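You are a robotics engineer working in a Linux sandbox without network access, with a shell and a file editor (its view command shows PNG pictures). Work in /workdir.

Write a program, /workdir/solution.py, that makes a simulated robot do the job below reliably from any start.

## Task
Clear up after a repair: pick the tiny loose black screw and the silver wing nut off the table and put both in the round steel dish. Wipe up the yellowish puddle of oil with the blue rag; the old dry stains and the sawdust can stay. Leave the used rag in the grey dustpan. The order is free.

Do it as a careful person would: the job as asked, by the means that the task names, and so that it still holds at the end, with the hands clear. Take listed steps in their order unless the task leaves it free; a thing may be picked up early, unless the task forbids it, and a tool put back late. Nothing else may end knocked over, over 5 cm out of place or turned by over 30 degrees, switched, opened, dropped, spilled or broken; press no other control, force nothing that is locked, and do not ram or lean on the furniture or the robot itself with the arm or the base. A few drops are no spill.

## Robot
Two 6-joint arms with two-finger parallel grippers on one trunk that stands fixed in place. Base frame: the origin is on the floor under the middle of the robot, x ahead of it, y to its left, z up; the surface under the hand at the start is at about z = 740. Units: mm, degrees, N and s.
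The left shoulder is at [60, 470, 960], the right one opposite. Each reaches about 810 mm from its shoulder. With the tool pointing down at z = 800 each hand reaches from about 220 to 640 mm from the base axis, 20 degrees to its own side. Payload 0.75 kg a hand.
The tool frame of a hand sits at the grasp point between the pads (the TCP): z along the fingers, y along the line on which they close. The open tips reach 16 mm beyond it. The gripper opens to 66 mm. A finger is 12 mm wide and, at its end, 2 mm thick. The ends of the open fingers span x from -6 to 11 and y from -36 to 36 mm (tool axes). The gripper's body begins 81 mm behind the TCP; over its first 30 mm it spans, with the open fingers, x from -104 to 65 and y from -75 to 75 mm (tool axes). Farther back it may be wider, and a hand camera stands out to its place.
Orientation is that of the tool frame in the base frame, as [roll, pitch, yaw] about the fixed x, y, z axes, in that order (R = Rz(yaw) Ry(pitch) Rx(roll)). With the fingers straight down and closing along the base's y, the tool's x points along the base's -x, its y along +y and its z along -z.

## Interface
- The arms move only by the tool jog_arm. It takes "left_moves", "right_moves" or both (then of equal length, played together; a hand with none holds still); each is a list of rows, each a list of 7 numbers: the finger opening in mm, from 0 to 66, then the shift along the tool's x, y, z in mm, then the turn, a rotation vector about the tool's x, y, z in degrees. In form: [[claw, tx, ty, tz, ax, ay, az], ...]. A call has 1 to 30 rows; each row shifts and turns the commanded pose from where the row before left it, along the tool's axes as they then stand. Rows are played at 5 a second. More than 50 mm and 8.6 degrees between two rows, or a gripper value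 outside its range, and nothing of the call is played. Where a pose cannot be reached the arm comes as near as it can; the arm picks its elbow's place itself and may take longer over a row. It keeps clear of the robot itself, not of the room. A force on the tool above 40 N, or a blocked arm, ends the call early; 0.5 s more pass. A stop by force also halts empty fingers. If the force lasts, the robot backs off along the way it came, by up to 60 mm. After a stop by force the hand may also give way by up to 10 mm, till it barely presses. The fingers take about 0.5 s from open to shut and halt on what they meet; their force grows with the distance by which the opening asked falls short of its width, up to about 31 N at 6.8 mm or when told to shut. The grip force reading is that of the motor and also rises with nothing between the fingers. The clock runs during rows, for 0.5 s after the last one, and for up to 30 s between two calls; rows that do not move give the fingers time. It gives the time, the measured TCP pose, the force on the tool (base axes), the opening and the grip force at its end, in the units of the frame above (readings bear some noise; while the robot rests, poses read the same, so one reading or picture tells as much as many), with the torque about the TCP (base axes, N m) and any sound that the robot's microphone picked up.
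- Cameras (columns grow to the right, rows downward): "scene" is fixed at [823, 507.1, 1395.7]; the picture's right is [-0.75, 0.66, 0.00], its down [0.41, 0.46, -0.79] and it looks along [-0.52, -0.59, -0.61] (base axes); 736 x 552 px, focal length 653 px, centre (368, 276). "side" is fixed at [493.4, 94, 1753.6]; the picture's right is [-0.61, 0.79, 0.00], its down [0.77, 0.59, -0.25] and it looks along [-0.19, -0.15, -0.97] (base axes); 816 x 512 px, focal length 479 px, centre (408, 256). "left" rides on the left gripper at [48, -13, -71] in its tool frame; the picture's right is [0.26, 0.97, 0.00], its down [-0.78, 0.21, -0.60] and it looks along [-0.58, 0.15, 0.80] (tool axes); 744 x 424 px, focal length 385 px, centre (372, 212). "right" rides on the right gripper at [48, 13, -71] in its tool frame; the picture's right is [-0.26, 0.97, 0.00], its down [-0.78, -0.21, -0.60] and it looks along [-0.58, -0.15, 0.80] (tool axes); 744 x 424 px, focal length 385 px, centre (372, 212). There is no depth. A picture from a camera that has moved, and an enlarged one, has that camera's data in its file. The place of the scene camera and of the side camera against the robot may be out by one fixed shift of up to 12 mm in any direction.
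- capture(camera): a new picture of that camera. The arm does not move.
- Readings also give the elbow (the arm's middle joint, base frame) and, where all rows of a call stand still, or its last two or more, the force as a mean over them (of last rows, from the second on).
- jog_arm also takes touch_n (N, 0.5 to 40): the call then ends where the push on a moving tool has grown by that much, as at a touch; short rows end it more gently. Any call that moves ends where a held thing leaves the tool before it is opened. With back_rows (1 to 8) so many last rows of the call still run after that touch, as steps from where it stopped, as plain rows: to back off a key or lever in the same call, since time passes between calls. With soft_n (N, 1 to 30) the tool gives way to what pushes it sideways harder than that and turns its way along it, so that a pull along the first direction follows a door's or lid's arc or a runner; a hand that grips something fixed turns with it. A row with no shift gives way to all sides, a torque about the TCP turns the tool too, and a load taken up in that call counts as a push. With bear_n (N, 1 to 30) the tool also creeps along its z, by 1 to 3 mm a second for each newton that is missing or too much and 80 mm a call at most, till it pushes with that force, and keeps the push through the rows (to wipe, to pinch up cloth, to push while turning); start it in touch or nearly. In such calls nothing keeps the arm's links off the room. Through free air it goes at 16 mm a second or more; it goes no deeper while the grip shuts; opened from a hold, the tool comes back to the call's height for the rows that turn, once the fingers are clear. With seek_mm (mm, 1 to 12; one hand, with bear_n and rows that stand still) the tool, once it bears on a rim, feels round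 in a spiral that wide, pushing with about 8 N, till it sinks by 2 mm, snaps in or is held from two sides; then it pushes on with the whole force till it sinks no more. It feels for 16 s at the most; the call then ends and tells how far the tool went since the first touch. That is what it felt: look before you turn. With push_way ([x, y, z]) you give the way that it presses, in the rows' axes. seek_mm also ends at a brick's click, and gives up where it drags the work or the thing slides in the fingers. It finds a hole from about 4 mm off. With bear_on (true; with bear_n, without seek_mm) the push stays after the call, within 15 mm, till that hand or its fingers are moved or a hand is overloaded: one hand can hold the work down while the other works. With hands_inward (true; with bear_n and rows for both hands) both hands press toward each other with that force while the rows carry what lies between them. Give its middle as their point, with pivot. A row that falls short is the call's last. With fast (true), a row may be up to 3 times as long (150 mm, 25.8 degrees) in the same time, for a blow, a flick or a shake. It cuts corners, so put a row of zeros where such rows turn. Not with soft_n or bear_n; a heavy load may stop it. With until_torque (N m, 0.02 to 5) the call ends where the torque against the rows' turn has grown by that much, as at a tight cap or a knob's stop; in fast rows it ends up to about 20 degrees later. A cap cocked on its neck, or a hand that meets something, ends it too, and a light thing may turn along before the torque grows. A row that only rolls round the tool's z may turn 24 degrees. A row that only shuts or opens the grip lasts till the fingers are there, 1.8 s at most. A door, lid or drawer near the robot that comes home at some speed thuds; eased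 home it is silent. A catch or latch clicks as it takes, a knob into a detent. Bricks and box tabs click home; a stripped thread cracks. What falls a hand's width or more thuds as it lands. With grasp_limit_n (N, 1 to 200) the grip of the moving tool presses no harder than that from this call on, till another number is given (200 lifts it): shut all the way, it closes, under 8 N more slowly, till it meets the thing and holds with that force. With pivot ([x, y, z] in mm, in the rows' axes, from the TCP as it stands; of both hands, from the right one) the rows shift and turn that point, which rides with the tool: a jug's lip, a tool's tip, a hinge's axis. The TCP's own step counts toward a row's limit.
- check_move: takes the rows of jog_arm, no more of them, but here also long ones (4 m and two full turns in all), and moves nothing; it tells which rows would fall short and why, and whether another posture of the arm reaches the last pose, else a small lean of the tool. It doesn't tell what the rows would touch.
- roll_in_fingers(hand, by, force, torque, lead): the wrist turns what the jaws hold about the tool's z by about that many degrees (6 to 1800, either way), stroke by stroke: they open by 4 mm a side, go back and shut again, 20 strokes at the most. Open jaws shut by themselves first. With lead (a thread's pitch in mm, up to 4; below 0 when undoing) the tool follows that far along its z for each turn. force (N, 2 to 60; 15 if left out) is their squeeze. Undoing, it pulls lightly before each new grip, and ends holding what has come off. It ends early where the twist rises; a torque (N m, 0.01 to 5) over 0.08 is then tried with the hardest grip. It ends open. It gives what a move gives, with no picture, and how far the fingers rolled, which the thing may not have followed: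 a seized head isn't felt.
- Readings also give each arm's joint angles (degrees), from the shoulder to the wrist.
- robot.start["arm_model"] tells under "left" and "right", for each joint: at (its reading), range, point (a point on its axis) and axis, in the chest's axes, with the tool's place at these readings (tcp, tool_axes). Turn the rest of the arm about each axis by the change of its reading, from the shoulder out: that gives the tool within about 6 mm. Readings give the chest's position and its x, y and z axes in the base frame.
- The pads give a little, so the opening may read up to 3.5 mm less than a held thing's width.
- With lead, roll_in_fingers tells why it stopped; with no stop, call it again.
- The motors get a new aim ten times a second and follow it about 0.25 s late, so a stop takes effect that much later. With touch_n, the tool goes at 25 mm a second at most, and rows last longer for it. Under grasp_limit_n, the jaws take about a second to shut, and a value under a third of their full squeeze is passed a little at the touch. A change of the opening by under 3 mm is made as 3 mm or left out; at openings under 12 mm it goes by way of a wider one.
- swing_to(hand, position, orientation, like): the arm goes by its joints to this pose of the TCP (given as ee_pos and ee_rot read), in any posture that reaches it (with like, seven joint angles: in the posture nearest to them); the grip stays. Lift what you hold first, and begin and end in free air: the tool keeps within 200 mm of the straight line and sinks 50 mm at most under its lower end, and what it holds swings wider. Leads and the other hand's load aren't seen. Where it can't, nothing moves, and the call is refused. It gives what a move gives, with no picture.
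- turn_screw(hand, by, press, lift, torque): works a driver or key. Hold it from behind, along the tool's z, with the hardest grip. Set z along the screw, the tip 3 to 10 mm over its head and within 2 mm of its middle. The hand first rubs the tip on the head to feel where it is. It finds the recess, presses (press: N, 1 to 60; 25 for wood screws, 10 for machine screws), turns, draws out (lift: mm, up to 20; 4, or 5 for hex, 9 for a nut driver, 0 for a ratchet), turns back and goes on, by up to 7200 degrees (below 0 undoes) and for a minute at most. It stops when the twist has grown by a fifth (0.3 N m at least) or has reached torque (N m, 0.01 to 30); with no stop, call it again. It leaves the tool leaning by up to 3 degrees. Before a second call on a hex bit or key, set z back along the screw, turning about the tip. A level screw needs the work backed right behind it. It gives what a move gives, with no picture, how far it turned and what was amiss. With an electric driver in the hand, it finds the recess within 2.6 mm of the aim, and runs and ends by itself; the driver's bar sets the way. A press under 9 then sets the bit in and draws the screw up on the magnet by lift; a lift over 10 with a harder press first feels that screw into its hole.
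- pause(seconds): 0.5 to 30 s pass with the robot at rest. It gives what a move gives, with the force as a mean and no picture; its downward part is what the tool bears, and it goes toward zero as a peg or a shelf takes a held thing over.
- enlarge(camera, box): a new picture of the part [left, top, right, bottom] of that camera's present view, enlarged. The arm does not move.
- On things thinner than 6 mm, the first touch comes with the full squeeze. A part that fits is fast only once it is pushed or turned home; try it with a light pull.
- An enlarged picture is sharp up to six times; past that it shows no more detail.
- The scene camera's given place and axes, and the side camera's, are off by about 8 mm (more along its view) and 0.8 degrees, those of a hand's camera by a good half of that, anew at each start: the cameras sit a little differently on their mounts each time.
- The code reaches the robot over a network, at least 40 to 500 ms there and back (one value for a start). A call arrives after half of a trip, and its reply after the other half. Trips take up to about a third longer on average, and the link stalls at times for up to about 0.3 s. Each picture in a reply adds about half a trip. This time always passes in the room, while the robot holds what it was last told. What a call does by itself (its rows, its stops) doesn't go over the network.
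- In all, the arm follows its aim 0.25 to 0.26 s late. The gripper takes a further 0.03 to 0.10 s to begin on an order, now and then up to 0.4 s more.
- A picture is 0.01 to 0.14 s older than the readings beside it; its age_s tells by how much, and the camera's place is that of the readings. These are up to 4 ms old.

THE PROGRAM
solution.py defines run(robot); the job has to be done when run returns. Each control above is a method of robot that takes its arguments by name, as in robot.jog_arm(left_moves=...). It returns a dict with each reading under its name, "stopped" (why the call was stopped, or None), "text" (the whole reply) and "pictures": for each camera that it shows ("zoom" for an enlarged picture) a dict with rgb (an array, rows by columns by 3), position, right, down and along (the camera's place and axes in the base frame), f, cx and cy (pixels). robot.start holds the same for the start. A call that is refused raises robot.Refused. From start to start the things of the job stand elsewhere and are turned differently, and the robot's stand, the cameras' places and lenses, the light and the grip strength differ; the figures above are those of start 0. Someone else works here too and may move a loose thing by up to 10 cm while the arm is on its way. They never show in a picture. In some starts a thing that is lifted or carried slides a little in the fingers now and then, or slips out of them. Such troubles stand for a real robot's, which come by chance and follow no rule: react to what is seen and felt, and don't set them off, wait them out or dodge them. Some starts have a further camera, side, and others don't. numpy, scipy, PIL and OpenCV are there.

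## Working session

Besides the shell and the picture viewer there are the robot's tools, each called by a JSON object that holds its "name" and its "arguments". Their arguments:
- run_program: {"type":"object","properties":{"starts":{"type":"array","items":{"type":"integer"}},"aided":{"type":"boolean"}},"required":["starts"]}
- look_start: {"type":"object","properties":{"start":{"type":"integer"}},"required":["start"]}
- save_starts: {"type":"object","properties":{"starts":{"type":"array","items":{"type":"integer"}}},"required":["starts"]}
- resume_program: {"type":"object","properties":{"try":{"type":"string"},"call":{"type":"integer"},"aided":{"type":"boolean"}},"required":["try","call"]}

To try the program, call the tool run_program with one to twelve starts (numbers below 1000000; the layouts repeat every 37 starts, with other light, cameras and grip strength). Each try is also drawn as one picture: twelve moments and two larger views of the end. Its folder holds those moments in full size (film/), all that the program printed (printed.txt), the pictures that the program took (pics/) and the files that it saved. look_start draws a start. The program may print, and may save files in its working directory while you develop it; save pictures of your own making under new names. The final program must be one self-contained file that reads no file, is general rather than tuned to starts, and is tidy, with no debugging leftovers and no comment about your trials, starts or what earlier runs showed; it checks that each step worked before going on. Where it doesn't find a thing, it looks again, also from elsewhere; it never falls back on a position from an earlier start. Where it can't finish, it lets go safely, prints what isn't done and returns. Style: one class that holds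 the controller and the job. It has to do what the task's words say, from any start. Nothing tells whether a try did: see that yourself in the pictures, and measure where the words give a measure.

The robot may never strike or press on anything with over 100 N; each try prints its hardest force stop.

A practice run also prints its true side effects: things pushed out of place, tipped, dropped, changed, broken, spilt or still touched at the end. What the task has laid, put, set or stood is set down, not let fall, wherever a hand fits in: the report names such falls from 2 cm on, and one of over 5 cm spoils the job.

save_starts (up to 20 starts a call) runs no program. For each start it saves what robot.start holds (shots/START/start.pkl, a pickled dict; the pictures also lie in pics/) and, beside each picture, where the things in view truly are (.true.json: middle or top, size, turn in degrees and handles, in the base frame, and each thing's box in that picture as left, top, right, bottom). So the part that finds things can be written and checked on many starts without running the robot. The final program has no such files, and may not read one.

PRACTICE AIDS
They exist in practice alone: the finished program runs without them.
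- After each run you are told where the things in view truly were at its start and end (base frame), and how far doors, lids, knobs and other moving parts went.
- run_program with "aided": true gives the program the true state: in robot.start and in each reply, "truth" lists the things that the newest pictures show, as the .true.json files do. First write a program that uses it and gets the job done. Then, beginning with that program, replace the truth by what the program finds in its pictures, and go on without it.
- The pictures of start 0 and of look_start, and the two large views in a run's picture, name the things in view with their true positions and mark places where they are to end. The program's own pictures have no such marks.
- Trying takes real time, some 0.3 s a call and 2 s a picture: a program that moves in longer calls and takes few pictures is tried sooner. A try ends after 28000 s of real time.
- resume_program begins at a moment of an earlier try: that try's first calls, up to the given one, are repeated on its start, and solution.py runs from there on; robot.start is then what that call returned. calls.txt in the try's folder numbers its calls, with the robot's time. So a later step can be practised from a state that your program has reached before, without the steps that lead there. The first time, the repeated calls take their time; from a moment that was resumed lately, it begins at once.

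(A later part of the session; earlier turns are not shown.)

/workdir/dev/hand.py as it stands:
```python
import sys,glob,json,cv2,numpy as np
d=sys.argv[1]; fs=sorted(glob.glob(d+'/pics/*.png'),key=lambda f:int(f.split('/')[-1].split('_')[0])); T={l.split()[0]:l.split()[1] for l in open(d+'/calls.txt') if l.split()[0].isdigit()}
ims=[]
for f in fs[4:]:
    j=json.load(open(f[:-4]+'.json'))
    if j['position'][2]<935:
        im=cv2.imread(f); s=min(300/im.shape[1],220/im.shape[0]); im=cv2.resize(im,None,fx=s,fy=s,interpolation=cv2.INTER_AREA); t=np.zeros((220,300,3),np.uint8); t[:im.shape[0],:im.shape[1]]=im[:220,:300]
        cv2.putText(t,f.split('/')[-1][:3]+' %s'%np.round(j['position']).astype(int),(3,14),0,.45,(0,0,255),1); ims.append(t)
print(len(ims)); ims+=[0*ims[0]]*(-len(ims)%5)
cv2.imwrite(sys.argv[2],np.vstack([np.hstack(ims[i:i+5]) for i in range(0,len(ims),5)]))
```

{"name": "run_program", "arguments": {"starts": [431967,849364,114810,917181,240158,850738,770902,354149]}}

```text
start 431967: the program ran to its end; ended at 376 s after 265 calls; force stops 0; side effects: none; picture: runs/033_start431967/film.png
truly, at the start (base frame, mm): steel parts dish middle [618.0, -94.0, 761.0], turned -1.0 degrees; wing nut middle [507.0, -97.0, 750.0], turned -18.0 degrees; shop rag middle [597.0, 137.0, 751.0], its own corners [[625.0, 164.0, 741.0], [697.0, 104.0, 741.0], [606.0, 29.0, 765.0], [479.0, 180.0, 741.0]], 54% lying open; dustpan top [330.0, 240.0, 745.0], turned 90.0 degrees; dustpan middle [330.0, 202.0, 772.0], turned 90.0 degrees; lid middle [550.0, 370.0, 899.0], turned -90.0 degrees; paint tin middle [550.0, 370.0, 818.0], turned -90.0 degrees; nine-volt battery middle [660.0, -200.0, 764.0], turned -111.0 degrees; nine-volt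 battery middle [650.0, -250.0, 764.0], turned -76.0 degrees
truly, at the end (base frame, mm): hex socket screw middle [633.0, -111.0, 758.0], turned -91.0 degrees; steel parts dish middle [618.0, -94.0, 761.0], turned -1.0 degrees; wing nut middle [610.0, -67.0, 764.0], turned 33.0 degrees; shop rag middle [326.0, 241.0, 756.0], its own corners [[310.0, 252.0, 745.0], [393.0, 236.0, 746.0], [251.0, 192.0, 746.0], [315.0, 304.0, 746.0]], 23% lying open; dustpan top [330.0, 240.0, 745.0], turned 90.0 degrees; lid middle [550.0, 370.0, 899.0], turned -90.0 degrees; paint tin middle [550.0, 370.0, 818.0], turned -90.0 degrees; dustpan middle [330.0, 202.0, 772.0], turned 90.0 degrees
truly, parts that move: degreaser bottle trigger turns from 0 (shut) to 20 (open) degrees: -0 at the start, -0 to -0 on the way, -0 at the end; multimeter dial turns from -60 (shut) to 60 (open) degrees: -60 at the start, -60 to -60 on the way, -60 at the end
Done.

start 849364: the program ran to its end; ended at 350 s after 265 calls; force stops 0; side effects: none; picture: runs/033_start849364/film.png
truly, at the start (base frame, mm): hex socket screw middle [215.0, -324.0, 748.0], turned -163.0 degrees; steel parts dish middle [618.0, -94.0, 761.0], turned -1.0 degrees; wing nut middle [507.0, -97.0, 750.0], turned -18.0 degrees; shop rag middle [597.0, 137.0, 751.0], its own corners [[625.0, 164.0, 741.0], [697.0, 104.0, 741.0], [606.0, 29.0, 765.0], [479.0, 180.0, 741.0]], 54% lying open; dustpan top [330.0, 240.0, 745.0], turned 90.0 degrees; dustpan middle [330.0, 202.0, 772.0], turned 90.0 degrees; lid middle [550.0, 370.0, 899.0], turned -90.0 degrees; paint tin middle [550.0, 370.0, 818.0], turned -90.0 degrees
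truly, at the end (base frame, mm): hex socket screw middle [632.0, -114.0, 758.0], turned -88.0 degrees; steel parts dish middle [618.0, -94.0, 761.0], turned -1.0 degrees; wing nut middle [610.0, -69.0, 764.0], turned 32.0 degrees; shop rag middle [341.0, 254.0, 756.0], its own corners [[330.0, 278.0, 745.0], [401.0, 219.0, 746.0], [301.0, 230.0, 744.0], [282.0, 249.0, 745.0]], 23% lying open; dustpan top [330.0, 240.0, 745.0], turned 90.0 degrees; lid middle [550.0, 370.0, 899.0], turned -90.0 degrees; paint tin middle [550.0, 370.0, 818.0], turned -90.0 degrees; dustpan middle [330.0, 202.0, 772.0], turned 90.0 degrees
truly, parts that move: multimeter dial turns from -60 (shut) to 60 (open) degrees: -60 at the start, -60 to -60 on the way, -60 at the end; degreaser bottle trigger turns from 0 (shut) to 20 (open) degrees: -0 at the start, -0 to -0 on the way, -0 at the end
Done.

start 114810: the program ran to its end; ended at 297 s after 270 calls; force stops 0; side effects: none; picture: runs/033_start114810/film.png
truly, at the start (base frame, mm): hex socket screw middle [415.0, -193.0, 748.0], turned 169.0 degrees; steel parts dish middle [574.0, -61.0, 761.0], turned -165.0 degrees; wing nut middle [444.0, -48.0, 750.0], turned -39.0 degrees; shop rag middle [647.0, 237.0, 751.0], its own corners [[675.0, 264.0, 741.0], [747.0, 204.0, 741.0], [656.0, 128.0, 765.0], [530.0, 280.0, 741.0]], 54% lying open; dustpan top [346.0, 339.0, 745.0], turned 94.0 degrees; dustpan middle [349.0, 301.0, 772.0], turned 94.0 degrees
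truly, at the end (base frame, mm): hex socket screw middle [559.0, -48.0, 758.0], turned 121.0 degrees; steel parts dish middle [574.0, -61.0, 761.0], turned -165.0 degrees; wing nut middle [592.0, -78.0, 764.0], turned 47.0 degrees; shop rag middle [348.0, 338.0, 756.0], its own corners [[334.0, 385.0, 753.0], [435.0, 343.0, 746.0], [296.0, 291.0, 751.0], [297.0, 363.0, 745.0]], 29% lying open; dustpan top [346.0, 339.0, 745.0], turned 94.0 degrees; lid middle [600.0, 470.0, 899.0], turned -90.0 degrees; dustpan middle [349.0, 301.0, 772.0], turned 94.0 degrees; paint tin middle [600.0, 470.0, 818.0], turned -90.0 degrees
truly, parts that move: multimeter dial turns from -60 (shut) to 60 (open) degrees: -60 at the start, -60 to -60 on the way, -60 at the end; degreaser bottle trigger turns from 0 (shut) to 20 (open) degrees: -0 at the start, -0 to -0 on the way, -0 at the end
Done.

start 917181: the program ran to its end; ended at 352 s after 358 calls; force stops 0; side effects: none; picture: runs/033_start917181/film.png
truly, at the start (base frame, mm): hex socket screw middle [332.0, -261.0, 748.0], turned -53.0 degrees; steel parts dish middle [551.0, 18.0, 761.0], turned 14.0 degrees; wing nut middle [510.0, -125.0, 750.0], turned 140.0 degrees; shop rag middle [647.0, 237.0, 751.0], its own corners [[675.0, 264.0, 741.0], [747.0, 204.0, 741.0], [656.0, 128.0, 765.0], [530.0, 280.0, 741.0]], 54% lying open; dustpan top [342.0, 341.0, 745.0], turned 96.0 degrees; dustpan middle [346.0, 303.0, 772.0], turned 96.0 degrees; lid middle [600.0, 470.0, 899.0], turned -90.0 degrees
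truly, at the end (base frame, mm): hex socket screw middle [543.0, 39.0, 758.0], turned 141.0 degrees; steel parts dish middle [551.0, 18.0, 761.0], turned 14.0 degrees; wing nut middle [582.0, 8.0, 764.0], turned -124.0 degrees; shop rag middle [338.0, 318.0, 757.0], its own corners [[298.0, 328.0, 744.0], [389.0, 384.0, 746.0], [322.0, 304.0, 746.0], [283.0, 341.0, 745.0]], 19% lying open; dustpan top [342.0, 341.0, 745.0], turned 96.0 degrees; lid middle [600.0, 470.0, 899.0], turned -90.0 degrees; dustpan middle [346.0, 303.0, 772.0], turned 96.0 degrees; paint tin middle [600.0, 470.0, 818.0], turned -90.0 degrees
truly, parts that move: multimeter dial turns from -60 (shut) to 60 (open) degrees: -60 at the start, -60 to -60 on the way, -60 at the end; degreaser bottle trigger turns from 0 (shut) to 20 (open) degrees: -0 at the start, -0 to -0 on the way, -0 at the end
Done.

start 240158: the program ran to its end; ended at 401 s after 396 calls; force stops 0; side effects: none; picture: runs/033_start240158/film.png
truly, at the start (base frame, mm): hex socket screw middle [297.0, -245.0, 748.0], turned 48.0 degrees; steel parts dish middle [612.0, 31.0, 761.0], turned 106.0 degrees; wing nut middle [381.0, -96.0, 750.0], turned 43.0 degrees; shop rag middle [647.0, 237.0, 751.0], its own corners [[675.0, 264.0, 741.0], [747.0, 204.0, 741.0], [656.0, 129.0, 765.0], [529.0, 280.0, 741.0]], 54% lying open; dustpan top [380.0, 340.0, 745.0], turned 90.0 degrees; dustpan middle [380.0, 302.0, 772.0], turned 90.0 degrees; lid middle [600.0, 470.0, 899.0], turned -90.0 degrees
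truly, at the end (base frame, mm): hex socket screw middle [624.0, 51.0, 758.0], turned 77.0 degrees; steel parts dish middle [612.0, 30.0, 761.0], turned 106.0 degrees; wing nut middle [607.0, 3.0, 764.0], turned 140.0 degrees; shop rag middle [388.0, 342.0, 755.0], its own corners [[384.0, 387.0, 745.0], [445.0, 369.0, 748.0], [347.0, 279.0, 748.0], [299.0, 365.0, 746.0]], 26% lying open; dustpan top [380.0, 340.0, 745.0], turned 90.0 degrees; lid middle [600.0, 470.0, 899.0], turned -90.0 degrees; dustpan middle [380.0, 302.0, 772.0], turned 90.0 degrees; paint tin middle [600.0, 470.0, 818.0], turned -90.0 degrees
truly, parts that move: multimeter dial turns from -60 (shut) to 60 (open) degrees: -60 at the start, -60 to -60 on the way, -60 at the end; degreaser bottle trigger turns from 0 (shut) to 20 (open) degrees: -0 at the start, -0 to -0 on the way, -0 at the end
Done.

start 850738: the program ran to its end; ended at 339 s after 270 calls; force stops 0; side effects: none; picture: runs/033_start850738/film.png
truly, at the start (base frame, mm): hex socket screw middle [335.0, -289.0, 748.0], turned 53.0 degrees; steel parts dish middle [544.0, -35.0, 761.0], turned 95.0 degrees; wing nut middle [403.0, -157.0, 750.0], turned 5.0 degrees; shop rag middle [597.0, 187.0, 751.0], its own corners [[625.0, 214.0, 741.0], [697.0, 154.0, 741.0], [606.0, 78.0, 765.0], [479.0, 230.0, 741.0]], 54% lying open; dustpan top [330.0, 290.0, 745.0], turned 90.0 degrees; dustpan middle [330.0, 252.0, 772.0], turned 90.0 degrees; lid middle [550.0, 420.0, 899.0], turned -90.0 degrees; nine-volt battery middle [650.0, -200.0, 764.0], turned -76.0 degrees; nine-volt battery middle [660.0, -150.0, 764.0], turned -111.0 degrees; multimeter dial middle [636.0, -340.0, 779.0],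 turned to -60.0 degrees (shut -60.0, open 60.0); paint tin middle [550.0, 420.0, 818.0], turned -90.0 degrees
truly, at the end (base frame, mm): hex socket screw middle [552.0, -59.0, 758.0], turned 106.0 degrees; steel parts dish middle [544.0, -35.0, 761.0], turned 95.0 degrees; wing nut middle [580.0, -32.0, 764.0], turned 40.0 degrees; shop rag middle [335.0, 286.0, 754.0], its own corners [[362.0, 329.0, 745.0], [368.0, 325.0, 745.0], [277.0, 215.0, 747.0], [279.0, 285.0, 751.0]], 24% lying open; dustpan top [330.0, 290.0, 745.0], turned 90.0 degrees; lid middle [550.0, 420.0, 899.0], turned -90.0 degrees; dustpan middle [330.0, 252.0, 772.0], turned 90.0 degrees; paint tin middle [550.0, 420.0, 818.0], turned -90.0 degrees
truly, parts that move: multimeter dial turns from -60 (shut) to 60 (open) degrees: -60 at the start, -60 to -60 on the way, -60 at the end; degreaser bottle trigger turns from 0 (shut) to 20 (open) degrees: -0 at the start, -0 to -0 on the way, -0 at the end
Done.

start 770902: the program ran to its end; ended at 363 s after 373 calls; force stops 0; side effects: none; picture: runs/033_start770902/film.png
truly, at the start (base frame, mm): hex socket screw middle [237.0, -233.0, 748.0], turned -100.0 degrees; steel parts dish middle [534.0, -18.0, 761.0], turned -178.0 degrees; wing nut middle [419.0, -72.0, 750.0], turned -9.0 degrees; shop rag middle [597.0, 237.0, 751.0], its own corners [[625.0, 264.0, 741.0], [697.0, 204.0, 741.0], [606.0, 129.0, 765.0], [479.0, 280.0, 741.0]], 54% lying open; dustpan top [302.0, 282.0, 745.0], turned 92.0 degrees; dustpan middle [303.0, 244.0, 772.0], turned 92.0 degrees; lid middle [550.0, 470.0, 899.0], turned -90.0 degrees; multimeter dial middle [636.0, -290.0, 779.0], turned to -60.0 degrees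 (shut -60.0, open 60.0); paint tin middle [550.0, 470.0, 818.0], turned -90.0 degrees; multimeter middle [650.0, -290.0, 757.0], turned -90.0 degrees
truly, at the end (base frame, mm): hex socket screw middle [444.0, -29.0, 762.0], turned 1.0 degrees; steel parts dish middle [437.0, -2.0, 761.0], turned -160.0 degrees; wing nut middle [419.0, -75.0, 750.0], turned -17.0 degrees; shop rag middle [309.0, 285.0, 755.0], its own corners [[330.0, 348.0, 749.0], [382.0, 307.0, 747.0], [255.0, 267.0, 744.0], [228.0, 344.0, 745.0]], 30% lying open; dustpan top [302.0, 282.0, 745.0], turned 92.0 degrees; lid middle [550.0, 470.0, 899.0], turned -90.0 degrees; paint tin middle [550.0, 470.0, 818.0], turned -90.0 degrees; dustpan middle [303.0, 244.0, 772.0], turned 92.0 degrees
truly, parts that move: multimeter dial turns from -60 (shut) to 60 (open) degrees: -60 at the start, -60 to -60 on the way, -60 at the end; degreaser bottle trigger turns from 0 (shut) to 20 (open) degrees: -0 at the start, -0 to -0 on the way, -0 at the end
Not done: the wing nut is not in the dish.

start 354149: the program ran to its end; ended at 359 s after 267 calls; force stops 0; side effects: none; picture: runs/033_start354149/film.png
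truly, at the start (base frame, mm): hex socket screw middle [238.0, -213.0, 748.0], turned 56.0 degrees; steel parts dish middle [592.0, -122.0, 761.0], turned 94.0 degrees; wing nut middle [474.0, -26.0, 750.0], turned 126.0 degrees; shop rag middle [647.0, 237.0, 751.0], its own corners [[675.0, 264.0, 741.0], [747.0, 204.0, 741.0], [656.0, 129.0, 765.0], [529.0, 280.0, 741.0]], 54% lying open; dustpan top [339.0, 347.0, 745.0], turned 102.0 degrees; dustpan middle [347.0, 310.0, 772.0], turned 102.0 degrees
truly, at the end (base frame, mm): hex socket screw middle [571.0, -103.0, 758.0], turned 125.0 degrees; steel parts dish middle [592.0, -122.0, 761.0], turned 94.0 degrees; wing nut middle [605.0, -140.0, 764.0], turned 30.0 degrees; shop rag middle [343.0, 350.0, 757.0], its own corners [[344.0, 393.0, 745.0], [395.0, 407.0, 745.0], [289.0, 319.0, 744.0], [254.0, 373.0, 745.0]], 23% lying open; dustpan top [339.0, 347.0, 745.0], turned 102.0 degrees; lid middle [600.0, 470.0, 899.0], turned -90.0 degrees; dustpan middle [347.0, 310.0, 772.0], turned 102.0 degrees; paint tin middle [600.0, 470.0, 818.0], turned -90.0 degrees
truly, parts that move: multimeter dial turns from -60 (shut) to 60 (open) degrees: -60 at the start, -60 to -60 on the way, -60 at the end; degreaser bottle trigger turns from 0 (shut) to 20 (open) degrees: -0 at the start, -0 to -0 on the way, -0 at the end
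Done.
```

View /workdir/runs/033_start770902/film.png

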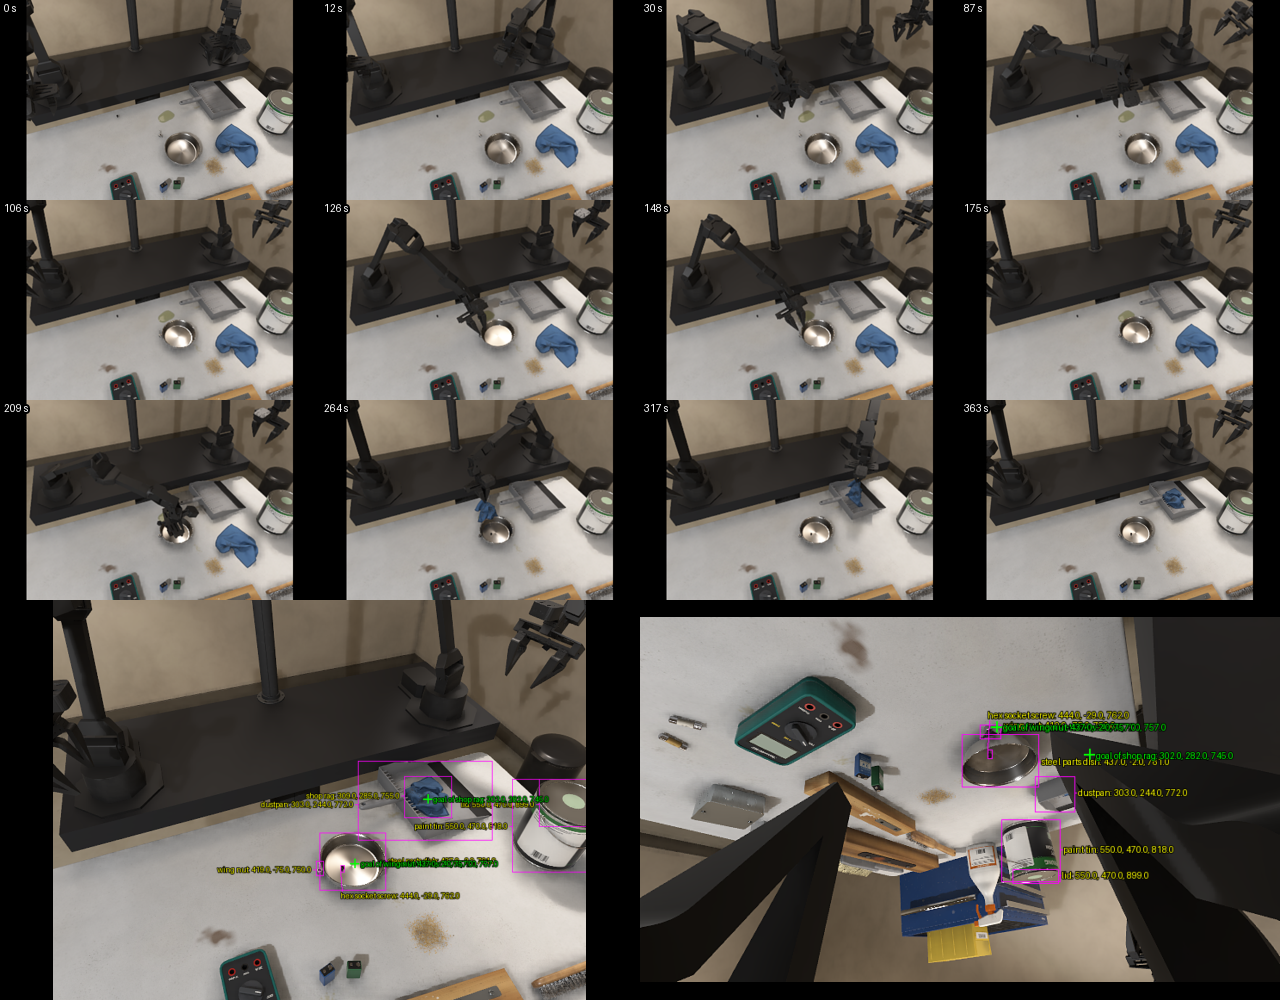

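```bash
cd /workdir; python dev/hand.py runs/033_start770902 view/a.png; awk '{print $4}' runs/033_start770902/calls.txt | uniq -c | awk '{printf "%s%s ", substr($2,1,1),$1}'; echo; python dev/oil3.py view/c.png runs/033_start*; ls runs/033_start770902/pics | grep png | tail -40 | tr '\n' ' '
```

```text
6
s1 j1 s2 j1 s1 c2 j1 c1 j1 c1 j1 c1 j1 c1 j1 c1 j1 c1 j1 s1 j1 c1 j1 c1 j1 c1 j1 c1 j1 c1 j1 c1 j1 s1 j2 e4 j2 e4 j4 e3 j1 e3 j3 s1 j2 e4 j2 e4 j4 e3 j1 e3 j2 e3 j1 e4 j3 s1 j2 e4 j2 e4 j4 e3 j1 e3 j2 e3 j1 e4 j2 e3 j1 e3 j3 s1 j2 e4 j2 e4 j4 e1 j3 s1 e1 j5 e3 j1 e3 j2 e3 j1 e3 j3 s1 j2 e1 j3 s1 j2 e4 j4 e3 j1 e3 c1 j10 e3 j1 e3 j2 e3 j1 e3 j2 e3 j1 e3 j2 e3 j1 e3 j7 e3 j1 e3 j1 e3 j3 e3 j1 e3 j1 e3 j1 e3 j4 s1 j5 s1 j1 e8 j2 e4 j2 e4 j2 e4 j1 e4 j1 e4 j2 e4 j1 e4 j1 e4 j2 e4 j1 e4 
353_zoom.png 354_zoom.png 355_zoom.png 356_zoom.png 359_zoom.png 360_zoom.png 361_zoom.png 362_zoom.png 365_zoom.png 366_zoom.png 367_zoom.png 368_zoom.png 370_zoom.png 371_zoom.png 372_zoom.png 373_zoom.png 376_zoom.png 377_zoom.png 378_zoom.png 379_zoom.png 382_zoom.png 383_zoom.png 384_zoom.png 385_zoom.png 387_zoom.png 388_zoom.png 389_zoom.png 390_zoom.png 392_zoom.png 393_zoom.png 394_zoom.png 395_zoom.png 398_zoom.png 399_zoom.png 400_zoom.png 401_zoom.png 403_zoom.png 404_zoom.png 405_zoom.png 406_zoom.png 
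```

View /workdir/view/c.png

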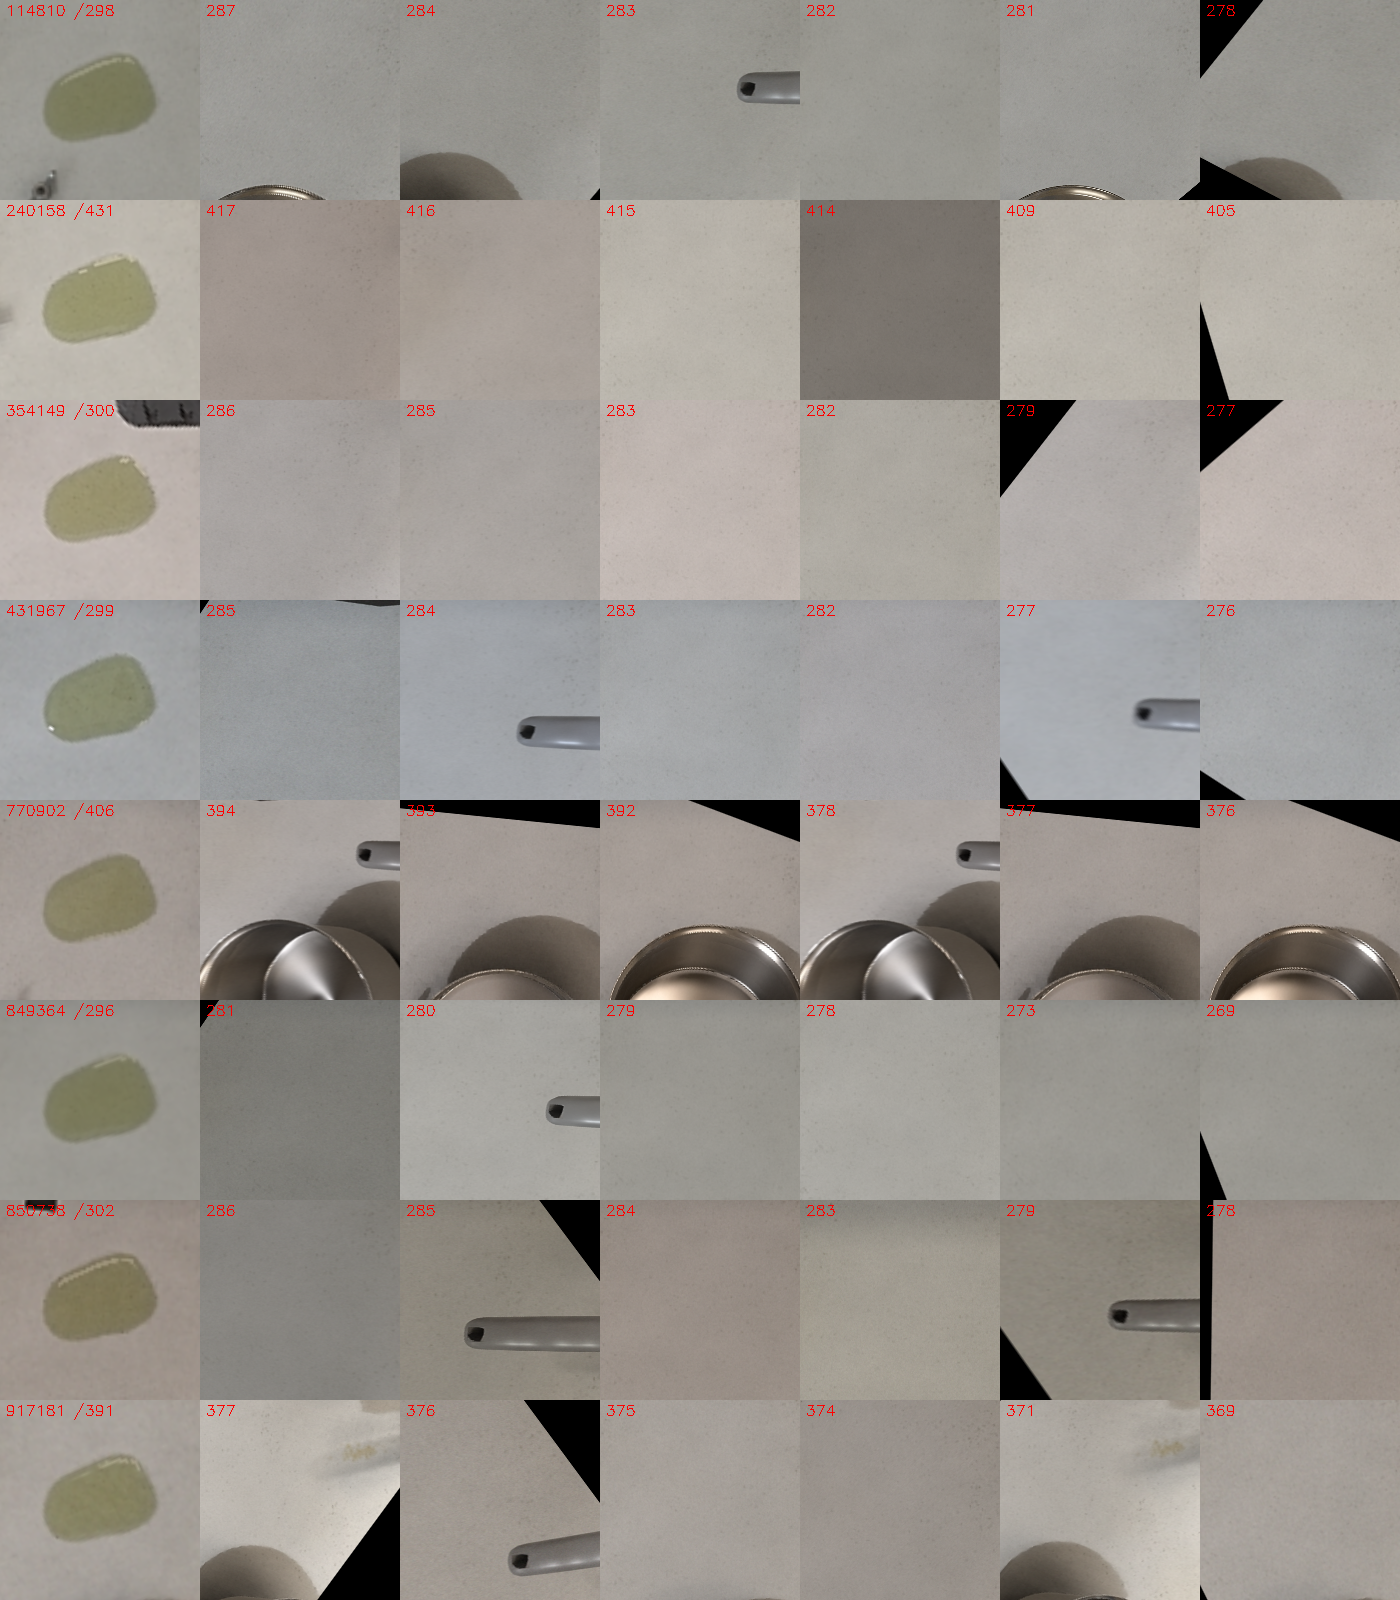

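```bash
cd /workdir; wc -l dev/core.py solution.py; cat dev/build.sh; sed -n 1,330p dev/core.py
```

```text
  1215 dev/core.py
  1215 solution.py
  2430 total
#!/bin/sh
cd /workdir; cat "$@" > solution.py
"""Clear up after a repair: screw and wing nut into the dish, oil wiped up, rag into the dustpan."""
from contextlib import contextmanager, suppress
from types import SimpleNamespace

import cv2
import numpy as np
from scipy import ndimage
from scipy.optimize import least_squares
from scipy.spatial import KDTree
from scipy.spatial.transform import Rotation

HANDS = ('left', 'right')
PARTS = ('wing nut', 'screw')
VESSELS = ('dish', 'dustpan')
THINGS = (*VESSELS, *PARTS, 'rag')
JOINTS = [0, 1, 3, 4, 5, 6]
UP = np.array([0.0, 0.0, 1.0])

# Robot, in mm and degrees.
TIP = 16.0
PAD_MIDDLE = np.array([-3.0, 0.0, 11.2])
WRIST = 200.0
REACH, EASY_REACH = 584.0, 555.0
OPEN = 66.0
PLANK_FRONT, PLANK_TOP = 176.0, 838.0
# Hand stations: distance from the shoulder, its bearing toward the middle, height, lean and its bearing.
PARK = (250, 0, 1080, 0, 0)
SURVEY = ((230, 20, 1080, -8, 20), (250, 45, 1100, -15, 45), (400, 58, 970, -5, 58), (500, 42, 960, 8, 42),
          (430, 55, 1000, 20, 10), (250, 0, 1080, 24, 58))
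SEARCH = ((300, 0, 1050, -20, 0), (300, 60, 1000, -20, 60), (490, 62, 960, -15, 62), (430, 25, 1000, 10, 25))

# Bench, in mm.
TABLE = 740.0
BENCH = (170.0, -480.0, 790.0, 560.0)
FREE_TABLE = (280.0, -400.0, 521.0, 161.0)
DISH_FLOOR, DISH_RIM = TABLE + 14, TABLE + 42
CRUISE = TABLE + 215
# For each thing that is carried: the hand's height on the way, its stops on the way down, the opening that lets go.
CARRY = {'wing nut': DISH_RIM + 30, 'screw': DISH_RIM + 30, 'rag': TABLE + 260}
STAGES = {'wing nut': (10,), 'screw': (10,), 'rag': (110, 50, 10)}
RELEASE = {'wing nut': 24, 'screw': 20, 'rag': 50}


# Geometry

def turn(vector):
    return cv2.Rodrigues(np.radians(np.asarray(vector, float)))[0]


def turn_between(a, b):
    return Rotation.from_matrix(a.T @ b).as_rotvec(degrees=True)


def apart(a, b):
    return np.linalg.norm((a - b)[..., :2], axis=-1)


def at_height(point, z):
    return np.array([point[0], point[1], z], float)


def square(centre, half):
    return centre[0] - half, centre[1] - half, centre[0] + half, centre[1] + half


def lattice(centre, span, count):
    axes = [c + np.linspace(-span, span, count) for c in centre]
    return np.stack(np.meshgrid(*axes, indexing='ij'), -1).reshape(-1, len(axes))


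def plane_grid(box, step, z):
    x, y = np.meshgrid(np.arange(box[0], box[2], step), np.arange(box[1], box[3], step), indexing='ij')
    return np.dstack([x, y, np.full(x.shape, float(z))])


def ring(radius, z):
    angles = np.radians(np.arange(0, 360, 15))
    return np.c_[radius * np.cos(angles), radius * np.sin(angles), np.full(len(angles), z)]


def finger_points(gap, lengths):
    """Corners of both fingers at these distances behind their tips (tool frame)."""
    return np.array([[x * (5 + 0.21 * back), side * (gap / 2 + thick * (1.5 + 0.41 * back)), TIP - back]
                     for back in lengths for side in (-1, 1) for x in (-1, 1) for thick in (0, 1)])


def hand_points(hand, gap):
    """Points on the fingers, their rail, the camera and the housing (tool frame)."""
    side = 1 if hand == 'right' else -1
    return np.vstack([finger_points(gap, range(0, 80, 11)),
                      [[x, y, -81] for x in (-25, 0, 25) for y in np.linspace(-75, 75, 11)],
                      [[x, side * y, z] for x, z in ((40, -76), (57, -64), (66, -82)) for y in (1, 14, 27)],
                      [[x, y, -81] for x in (-45, -65, -85, -104) for y in (-24, 0, 24)]])


def finger_edges(gap):
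    """Points on the outline of the fingers as a hand camera sees it, each with a step to the outside."""
    inner = gap / 2 + 0.3
    edges = (([5.05, inner + 1.46, TIP], [9.7, inner + 10.5, -6], [0.7, 0.7, 0]),
             ([5.05, inner, TIP], [-5.05, inner, TIP], [0, -1, 0]),
             ([-5.05, inner, TIP], [-7.5, inner, -6], [-0.7, -0.7, 0]))
    points = np.vstack([np.linspace(a, b, 10)[1:-1] for a, b, _ in edges])
    outward = np.repeat([out for _, _, out in edges], 8, axis=0)
    return np.vstack([points, points * [1, -1, 1]]), np.vstack([outward, outward * [1, -1, 1]])


# Shapes of the rigid things: convex pieces for each way of lying. Fingers close along a part's y.

def lying(pieces, tip_over, middle):
    rotation = turn(tip_over)
    pieces = [(piece - middle * UP) @ rotation.T for piece in pieces]
    return [piece - min(p[:, 2].min() for p in pieces) * UP for piece in pieces]


def make_shapes():
    screw = [np.r_[ring(4.25, 10), ring(4.25, 15)], np.r_[ring(2.5, 0), ring(2.5, 10)]]
    blade = (ring(1, 0)[:, [0, 2, 1]] * [8.7, 0, 3.5]) @ turn([0, -46, 0]).T + [11.9, 0, 11.4]
    wing = np.r_[blade + [0, 1.2, 0], blade - [0, 1.2, 0]]
    nut = [np.r_[ring(8.1, 0), ring(5.7, 7.7)], wing, wing * [-1, 1, 1]]
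    dish = [ring(74, 41), np.r_[ring(74, 41), ring(62, 7)]]
    dustpan = [np.array(piece, float) for piece in (
        [(88, -120, 2), (133, -121, 0), (133, 121, 0), (88, 120, 2)],
        [(-85, -122, 51), (-85, 122, 51), (-85, 122, 0), (-85, -122, 0)],
        [(-85, -122, 51), (-10, -122, 42), (133, -122, 3), (-85, -122, 0)],
        [(-85, 122, 51), (-10, 122, 42), (133, 122, 3), (-85, 122, 0)],
        [(-85, -12, 38), (-206, -12, 52), (-206, 12, 52), (-85, 12, 38)])]

    def shape(size, step, dark, yaw_step, sure, *rests):
        lies = [[SimpleNamespace(pieces=pieces, yaw=yaw, round=not turns) for yaw in range(0, max(turns, 1), yaw_step)]
                for pieces, turns in rests]
        return SimpleNamespace(size=size, step=step, dark=dark, yaw_step=yaw_step, sure=sure, lies=lies)

    return {
        'screw': shape(16, 1.2, 2, 20, 0.4, (screw, 0), (lying(screw, [180, 0, 0], 11), 0),
                       (lying(screw, [0, 80, 0], 11), 360)),
        'wing nut': shape(30, 1.2, 0, 12, 0.34, (nut + [ring(5.7, 7.7), ring(3.85, 7.7)], 180),
                          (lying(nut, [108, 0, 0], 4), 360)),
        'dish': shape(110, 3.5, 0, 1, 0.33, (dish, 0)),
        'dustpan': shape(240, 8.0, 1, 6, 0.3, (dustpan, 360)),
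    }


SHAPES = make_shapes()


# Pictures

def project(view, points):
    d = (points - view.position) @ view.axes.T
    return np.where(d[..., 2:] > 10, view.f * d[..., :2] / np.maximum(d[..., 2:], 10) + view.centre, -1e4)


def on_plane(view, pixels, z):
    d = view.axes[2] + (pixels - view.centre) / view.f @ view.axes[:2]
    return view.position + d * (z - view.position[2]) / d[..., 2:]


def sample(image, pixels, outside=0.0):
    return cv2.remap(image, (pixels - 0.5).astype(np.float32), None, cv2.INTER_LINEAR, borderValue=(outside,) * 4)


def blur(image, sigma):
    return cv2.GaussianBlur(image, (0, 0), sigma)


def grain(view, grid):
    """The fine speckle of the bare table seen from above, and where it is bare."""
    shade = sample(view.shade, project(view, grid))
    smooth = blur(shade, 1.0)
    fine = smooth - blur(shade, 3.5)
    busy = (blur(np.abs(fine), 2) > 0.022) | (smooth < np.log(60))
    bare = cv2.dilate(busy.astype(np.uint8), np.ones((5, 5))) == 0
    return np.clip(fine, -0.03, 0.03) * bare, bare


def match_grain(first, second, reach, half=20):
    """Pairs of grid cells that show the same patch of table, or None."""
    (a, bare_a), (b, bare_b) = first, second
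    b = cv2.copyMakeBorder(b, reach, reach, reach, reach, cv2.BORDER_CONSTANT)
    pairs = []
    for i in range(half, a.shape[0] - half, half):
        for j in range(half, a.shape[1] - half, half):
            patch = np.s_[i - half:i + half, j - half:j + half]
            if bare_a[patch].mean() < 0.6 or bare_b[patch].mean() < 0.3:
                continue
            window = b[i - half:i + half + 2 * reach, j - half:j + half + 2 * reach]
            fit = cv2.matchTemplate(window, a[patch], cv2.TM_CCORR)
            u, v = np.unravel_index(fit.argmax(), fit.shape)
            if 0 < min(u, v) and max(u, v) < 2 * reach:
                du, dv = (0.5 * (low - high) / (low - 2 * top + high - 1e-12)
                          for low, top, high in (fit[u - 1:u + 2, v], fit[u, v - 1:v + 2]))
                pairs.append([i, j, i + u + du - reach, j + v + dv - reach])
    if len(pairs) < 8:
        return None
    pairs = np.array(pairs, float) - 0.5
    warp, good = cv2.estimateAffine2D(pairs[:, :2].copy(), pairs[:, 2:].copy(), ransacReprojThreshold=2.0)
    if warp is None or good.sum() < 8 or np.abs(warp[:, :2] - np.eye(2)).max() > 0.2:
        return None
    return pairs[good.ravel() > 0].reshape(-1, 2, 2)


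def edge_field(view, grid):
    """Edges seen from above as vectors no longer than 1: strong ones with their sense, all with doubled angle."""
    dx, dy = np.gradient(blur(sample(view.shade, project(view, grid), np.nan), 1.2))
    slope = np.nan_to_num(dx + 1j * dy)
    strength = np.abs(slope) + 1e-9
    sensed, doubled = slope / (strength + 0.12), slope ** 2 / strength / (strength + 0.025)
    return np.dstack([sensed.real, sensed.imag, doubled.real, doubled.imag]).astype(np.float32)


def outline(pieces, dark, eye, count=72):
    """Points on the pieces' outlines as cast from the eye on z = 0, their magnification, and the edges due there.

    The first dark pieces are black, so their edges have a sense and do not show where they overlap.
    """
    starts, ends = [], []
    for piece in pieces:
        scale = eye[2] / (eye[2] - piece[:, 2:])
        cast = np.c_[eye[:2] + (piece[:, :2] - eye[:2]) * scale, scale]
        hull = cv2.convexHull(cast[:, :2].astype(np.float32), returnPoints=False).ravel()
        starts.append(cast[hull])
        ends.append(cast[np.append(hull[1:], hull[0])])
    firsts = np.cumsum([0] + [len(corners) for corners in starts])
    starts = np.vstack(starts)
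    sides = np.vstack(ends) - starts
    lengths = np.hypot(sides[:, 0], sides[:, 1]) + 1e-9
    normals = np.c_[sides[:, 1], -sides[:, 0]] / lengths[:, None]
    black = np.arange(len(sides)) < firsts[dark]
    shares = lengths * np.where(black, 2.5, 1)
    run = np.cumsum(shares)
    along = (np.arange(count) + 0.5) * run[-1] / count
    i = np.searchsorted(run, along)
    points = starts[i] + sides[i] * (1 - (run[i] - along) / shares[i])[:, None]
    outside = np.maximum.reduceat(points[:, :2] @ normals.T - (starts[:, :2] * normals).sum(1), firsts[:-1], axis=1)
    shown = ~(black[i] & (outside[:, :dark] < -0.2).any(1))
    x, y = normals[i].T
    edges = np.c_[x, y, x * x - y * y, 2 * x * y] * np.where(black[i, None], [1, 1, 0, 0], [0, 0, 1, 1])
    return points[shown, :2], points[shown, 2:], edges[shown]


def best_fit(shape, views, centre, span, step, lies):
    """The place around centre, and the lie, at which the shape's outline meets most edges.

    Its merit counts all views; its score is that of the two best, as the others may not show it.
    """
    cell = step * 0.75
    grid = plane_grid(square(centre, span * 1.2 + shape.size), cell, centre[2])
    shifts = lattice((0, 0), span, 2 * int(round(span / step)) + 1).astype(np.float32)
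    scores = np.zeros((len(views), len(lies), len(shifts)), np.float32)
    for view, table in zip(views, scores):
        field = edge_field(view, grid)
        for row, lie in zip(table, lies if field.any() else ()):
            spin = turn([0, 0, lie.yaw])
            points, scale, edges = outline([piece @ spin.T for piece in lie.pieces], shape.dark, view.position - centre)
            cells = (((points + centre[:2] - grid[0, 0, :2]) / cell + 0.5).astype(np.float32)[:, ::-1]
                     + shifts[:, None, ::-1] * (scale / cell).astype(np.float32))
            row[:] = sample(field, cells).reshape(len(shifts), -1) @ edges.ravel().astype(np.float32) / len(points)
    total = (np.maximum(scores, 0) ** 2).sum(0)
    i, j = np.unravel_index(total.argmax(), total.shape)
    lie = lies[i]
    return SimpleNamespace(pieces=lie.pieces, yaw=lie.yaw, round=lie.round, position=centre + np.append(shifts[j], 0),
                           axis=None if lie.round else turn([0, 0, lie.yaw])[:, 0],
                           merit=total[i, j], score=np.sort(scores[:, i, j])[-2:].mean())


def refine(shape, views, fit, *finenesses):
    for fineness in finenesses:
        offsets = [0] if fit.round else np.arange(-3, 4) * shape.yaw_step / (2 * fineness)
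        lies = [SimpleNamespace(pieces=fit.pieces, yaw=fit.yaw + offset, round=fit.round) for offset in offsets]
        fit = best_fit(shape, views, fit.position, 3 * shape.step / fineness, shape.step / fineness, lies)
    return fit


def ranked(fits):
    return sorted(fits, key=lambda fit: -fit.merit)


def fit_shape(name, views, seeds, span):
    """The best few matches of a rigid thing within span of the seeds."""
    shape = SHAPES[name]
    fits = ranked(best_fit(shape, views, seed, span, shape.step, sum(shape.lies, [])) for seed in seeds)
    return ranked(refine(shape, views, fit, *((2, 4) if name == 'dustpan' else (2,))) for fit in fits[:4])


def examine(name, views, place, span, like=None):
    """The best match of a part near a place, lying like an earlier match if one is given.

    In that case near and far matches compete, since the part's shadow can pass for it at a coarse look.
    Each enlarged view judges a match in fine detail, with a little play for the view's own error.
    """
    shape, fits = SHAPES[name], []
    searches = [([like], share) for share in (1, 0.6, 0.3)] if like else [(lies, 1) for lies in shape.lies]
    for lies, share in searches:
        fit = refine(shape, views, best_fit(shape, views, place, share * span, shape.step, lies), 2)
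        scores = np.sort([max(refine(shape, [view], fit, 2, 4).score, 0) for view in views])
        fit.merit, fit.score = np.sum(scores ** 2), scores[-2:].mean()
        fits.append(fit)
    return ranked(fits)[0]


def convinces(name, fit, lenient):
    """Whether a match is good enough. Where a thing is expected, or shows nowhere else, less proof will do."""
    return fit.score > SHAPES[name].sure * (0.8 if lenient else 1)


def specks(views, grid, black):
    """How much each grid cell looks like a small thing: a dark spot, or a knot of edges running in all directions."""
    total = np.zeros(grid.shape[:2])
    for view in views:
        field = edge_field(view, grid)
        if black:
            smooth = blur(field, 2)
            total += np.clip(np.gradient(smooth[..., 0], axis=0) + np.gradient(smooth[..., 1], axis=1), 0, 1) ** 2
        else:
            field = field[..., 2:]
            total += (blur(np.linalg.norm(field, axis=2), 4) - np.linalg.norm(blur(field, 4), axis=2)) ** 2
    return total * (total == ndimage.maximum_filter(total, 13))


def colour_maps(views, grid):
    """How blue and how oil-yellow each grid cell is, averaged over the views that show it, and whether any does."""
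    blue, oil, lit, clear = np.zeros((4, *grid.shape[:2]))
    for view in views:
        steep = (view.position[2] - grid[..., 2]) ** 4 / np.sum((view.position - grid) ** 2, axis=2) ** 2
        rgb = sample(blur(view.rgb, 1.0), project(view, grid))
        red, green, cold = np.moveaxis(np.log(rgb + 3) - view.white, 2, 0)
        bluish = cold - red > 0.35
        shown = (green > -1.1) | (bluish & (green > -2.2))
        table = cv2.erode((shown & ~bluish).astype(np.uint8), np.ones((3, 3))) > 0
        lit += steep * shown
```

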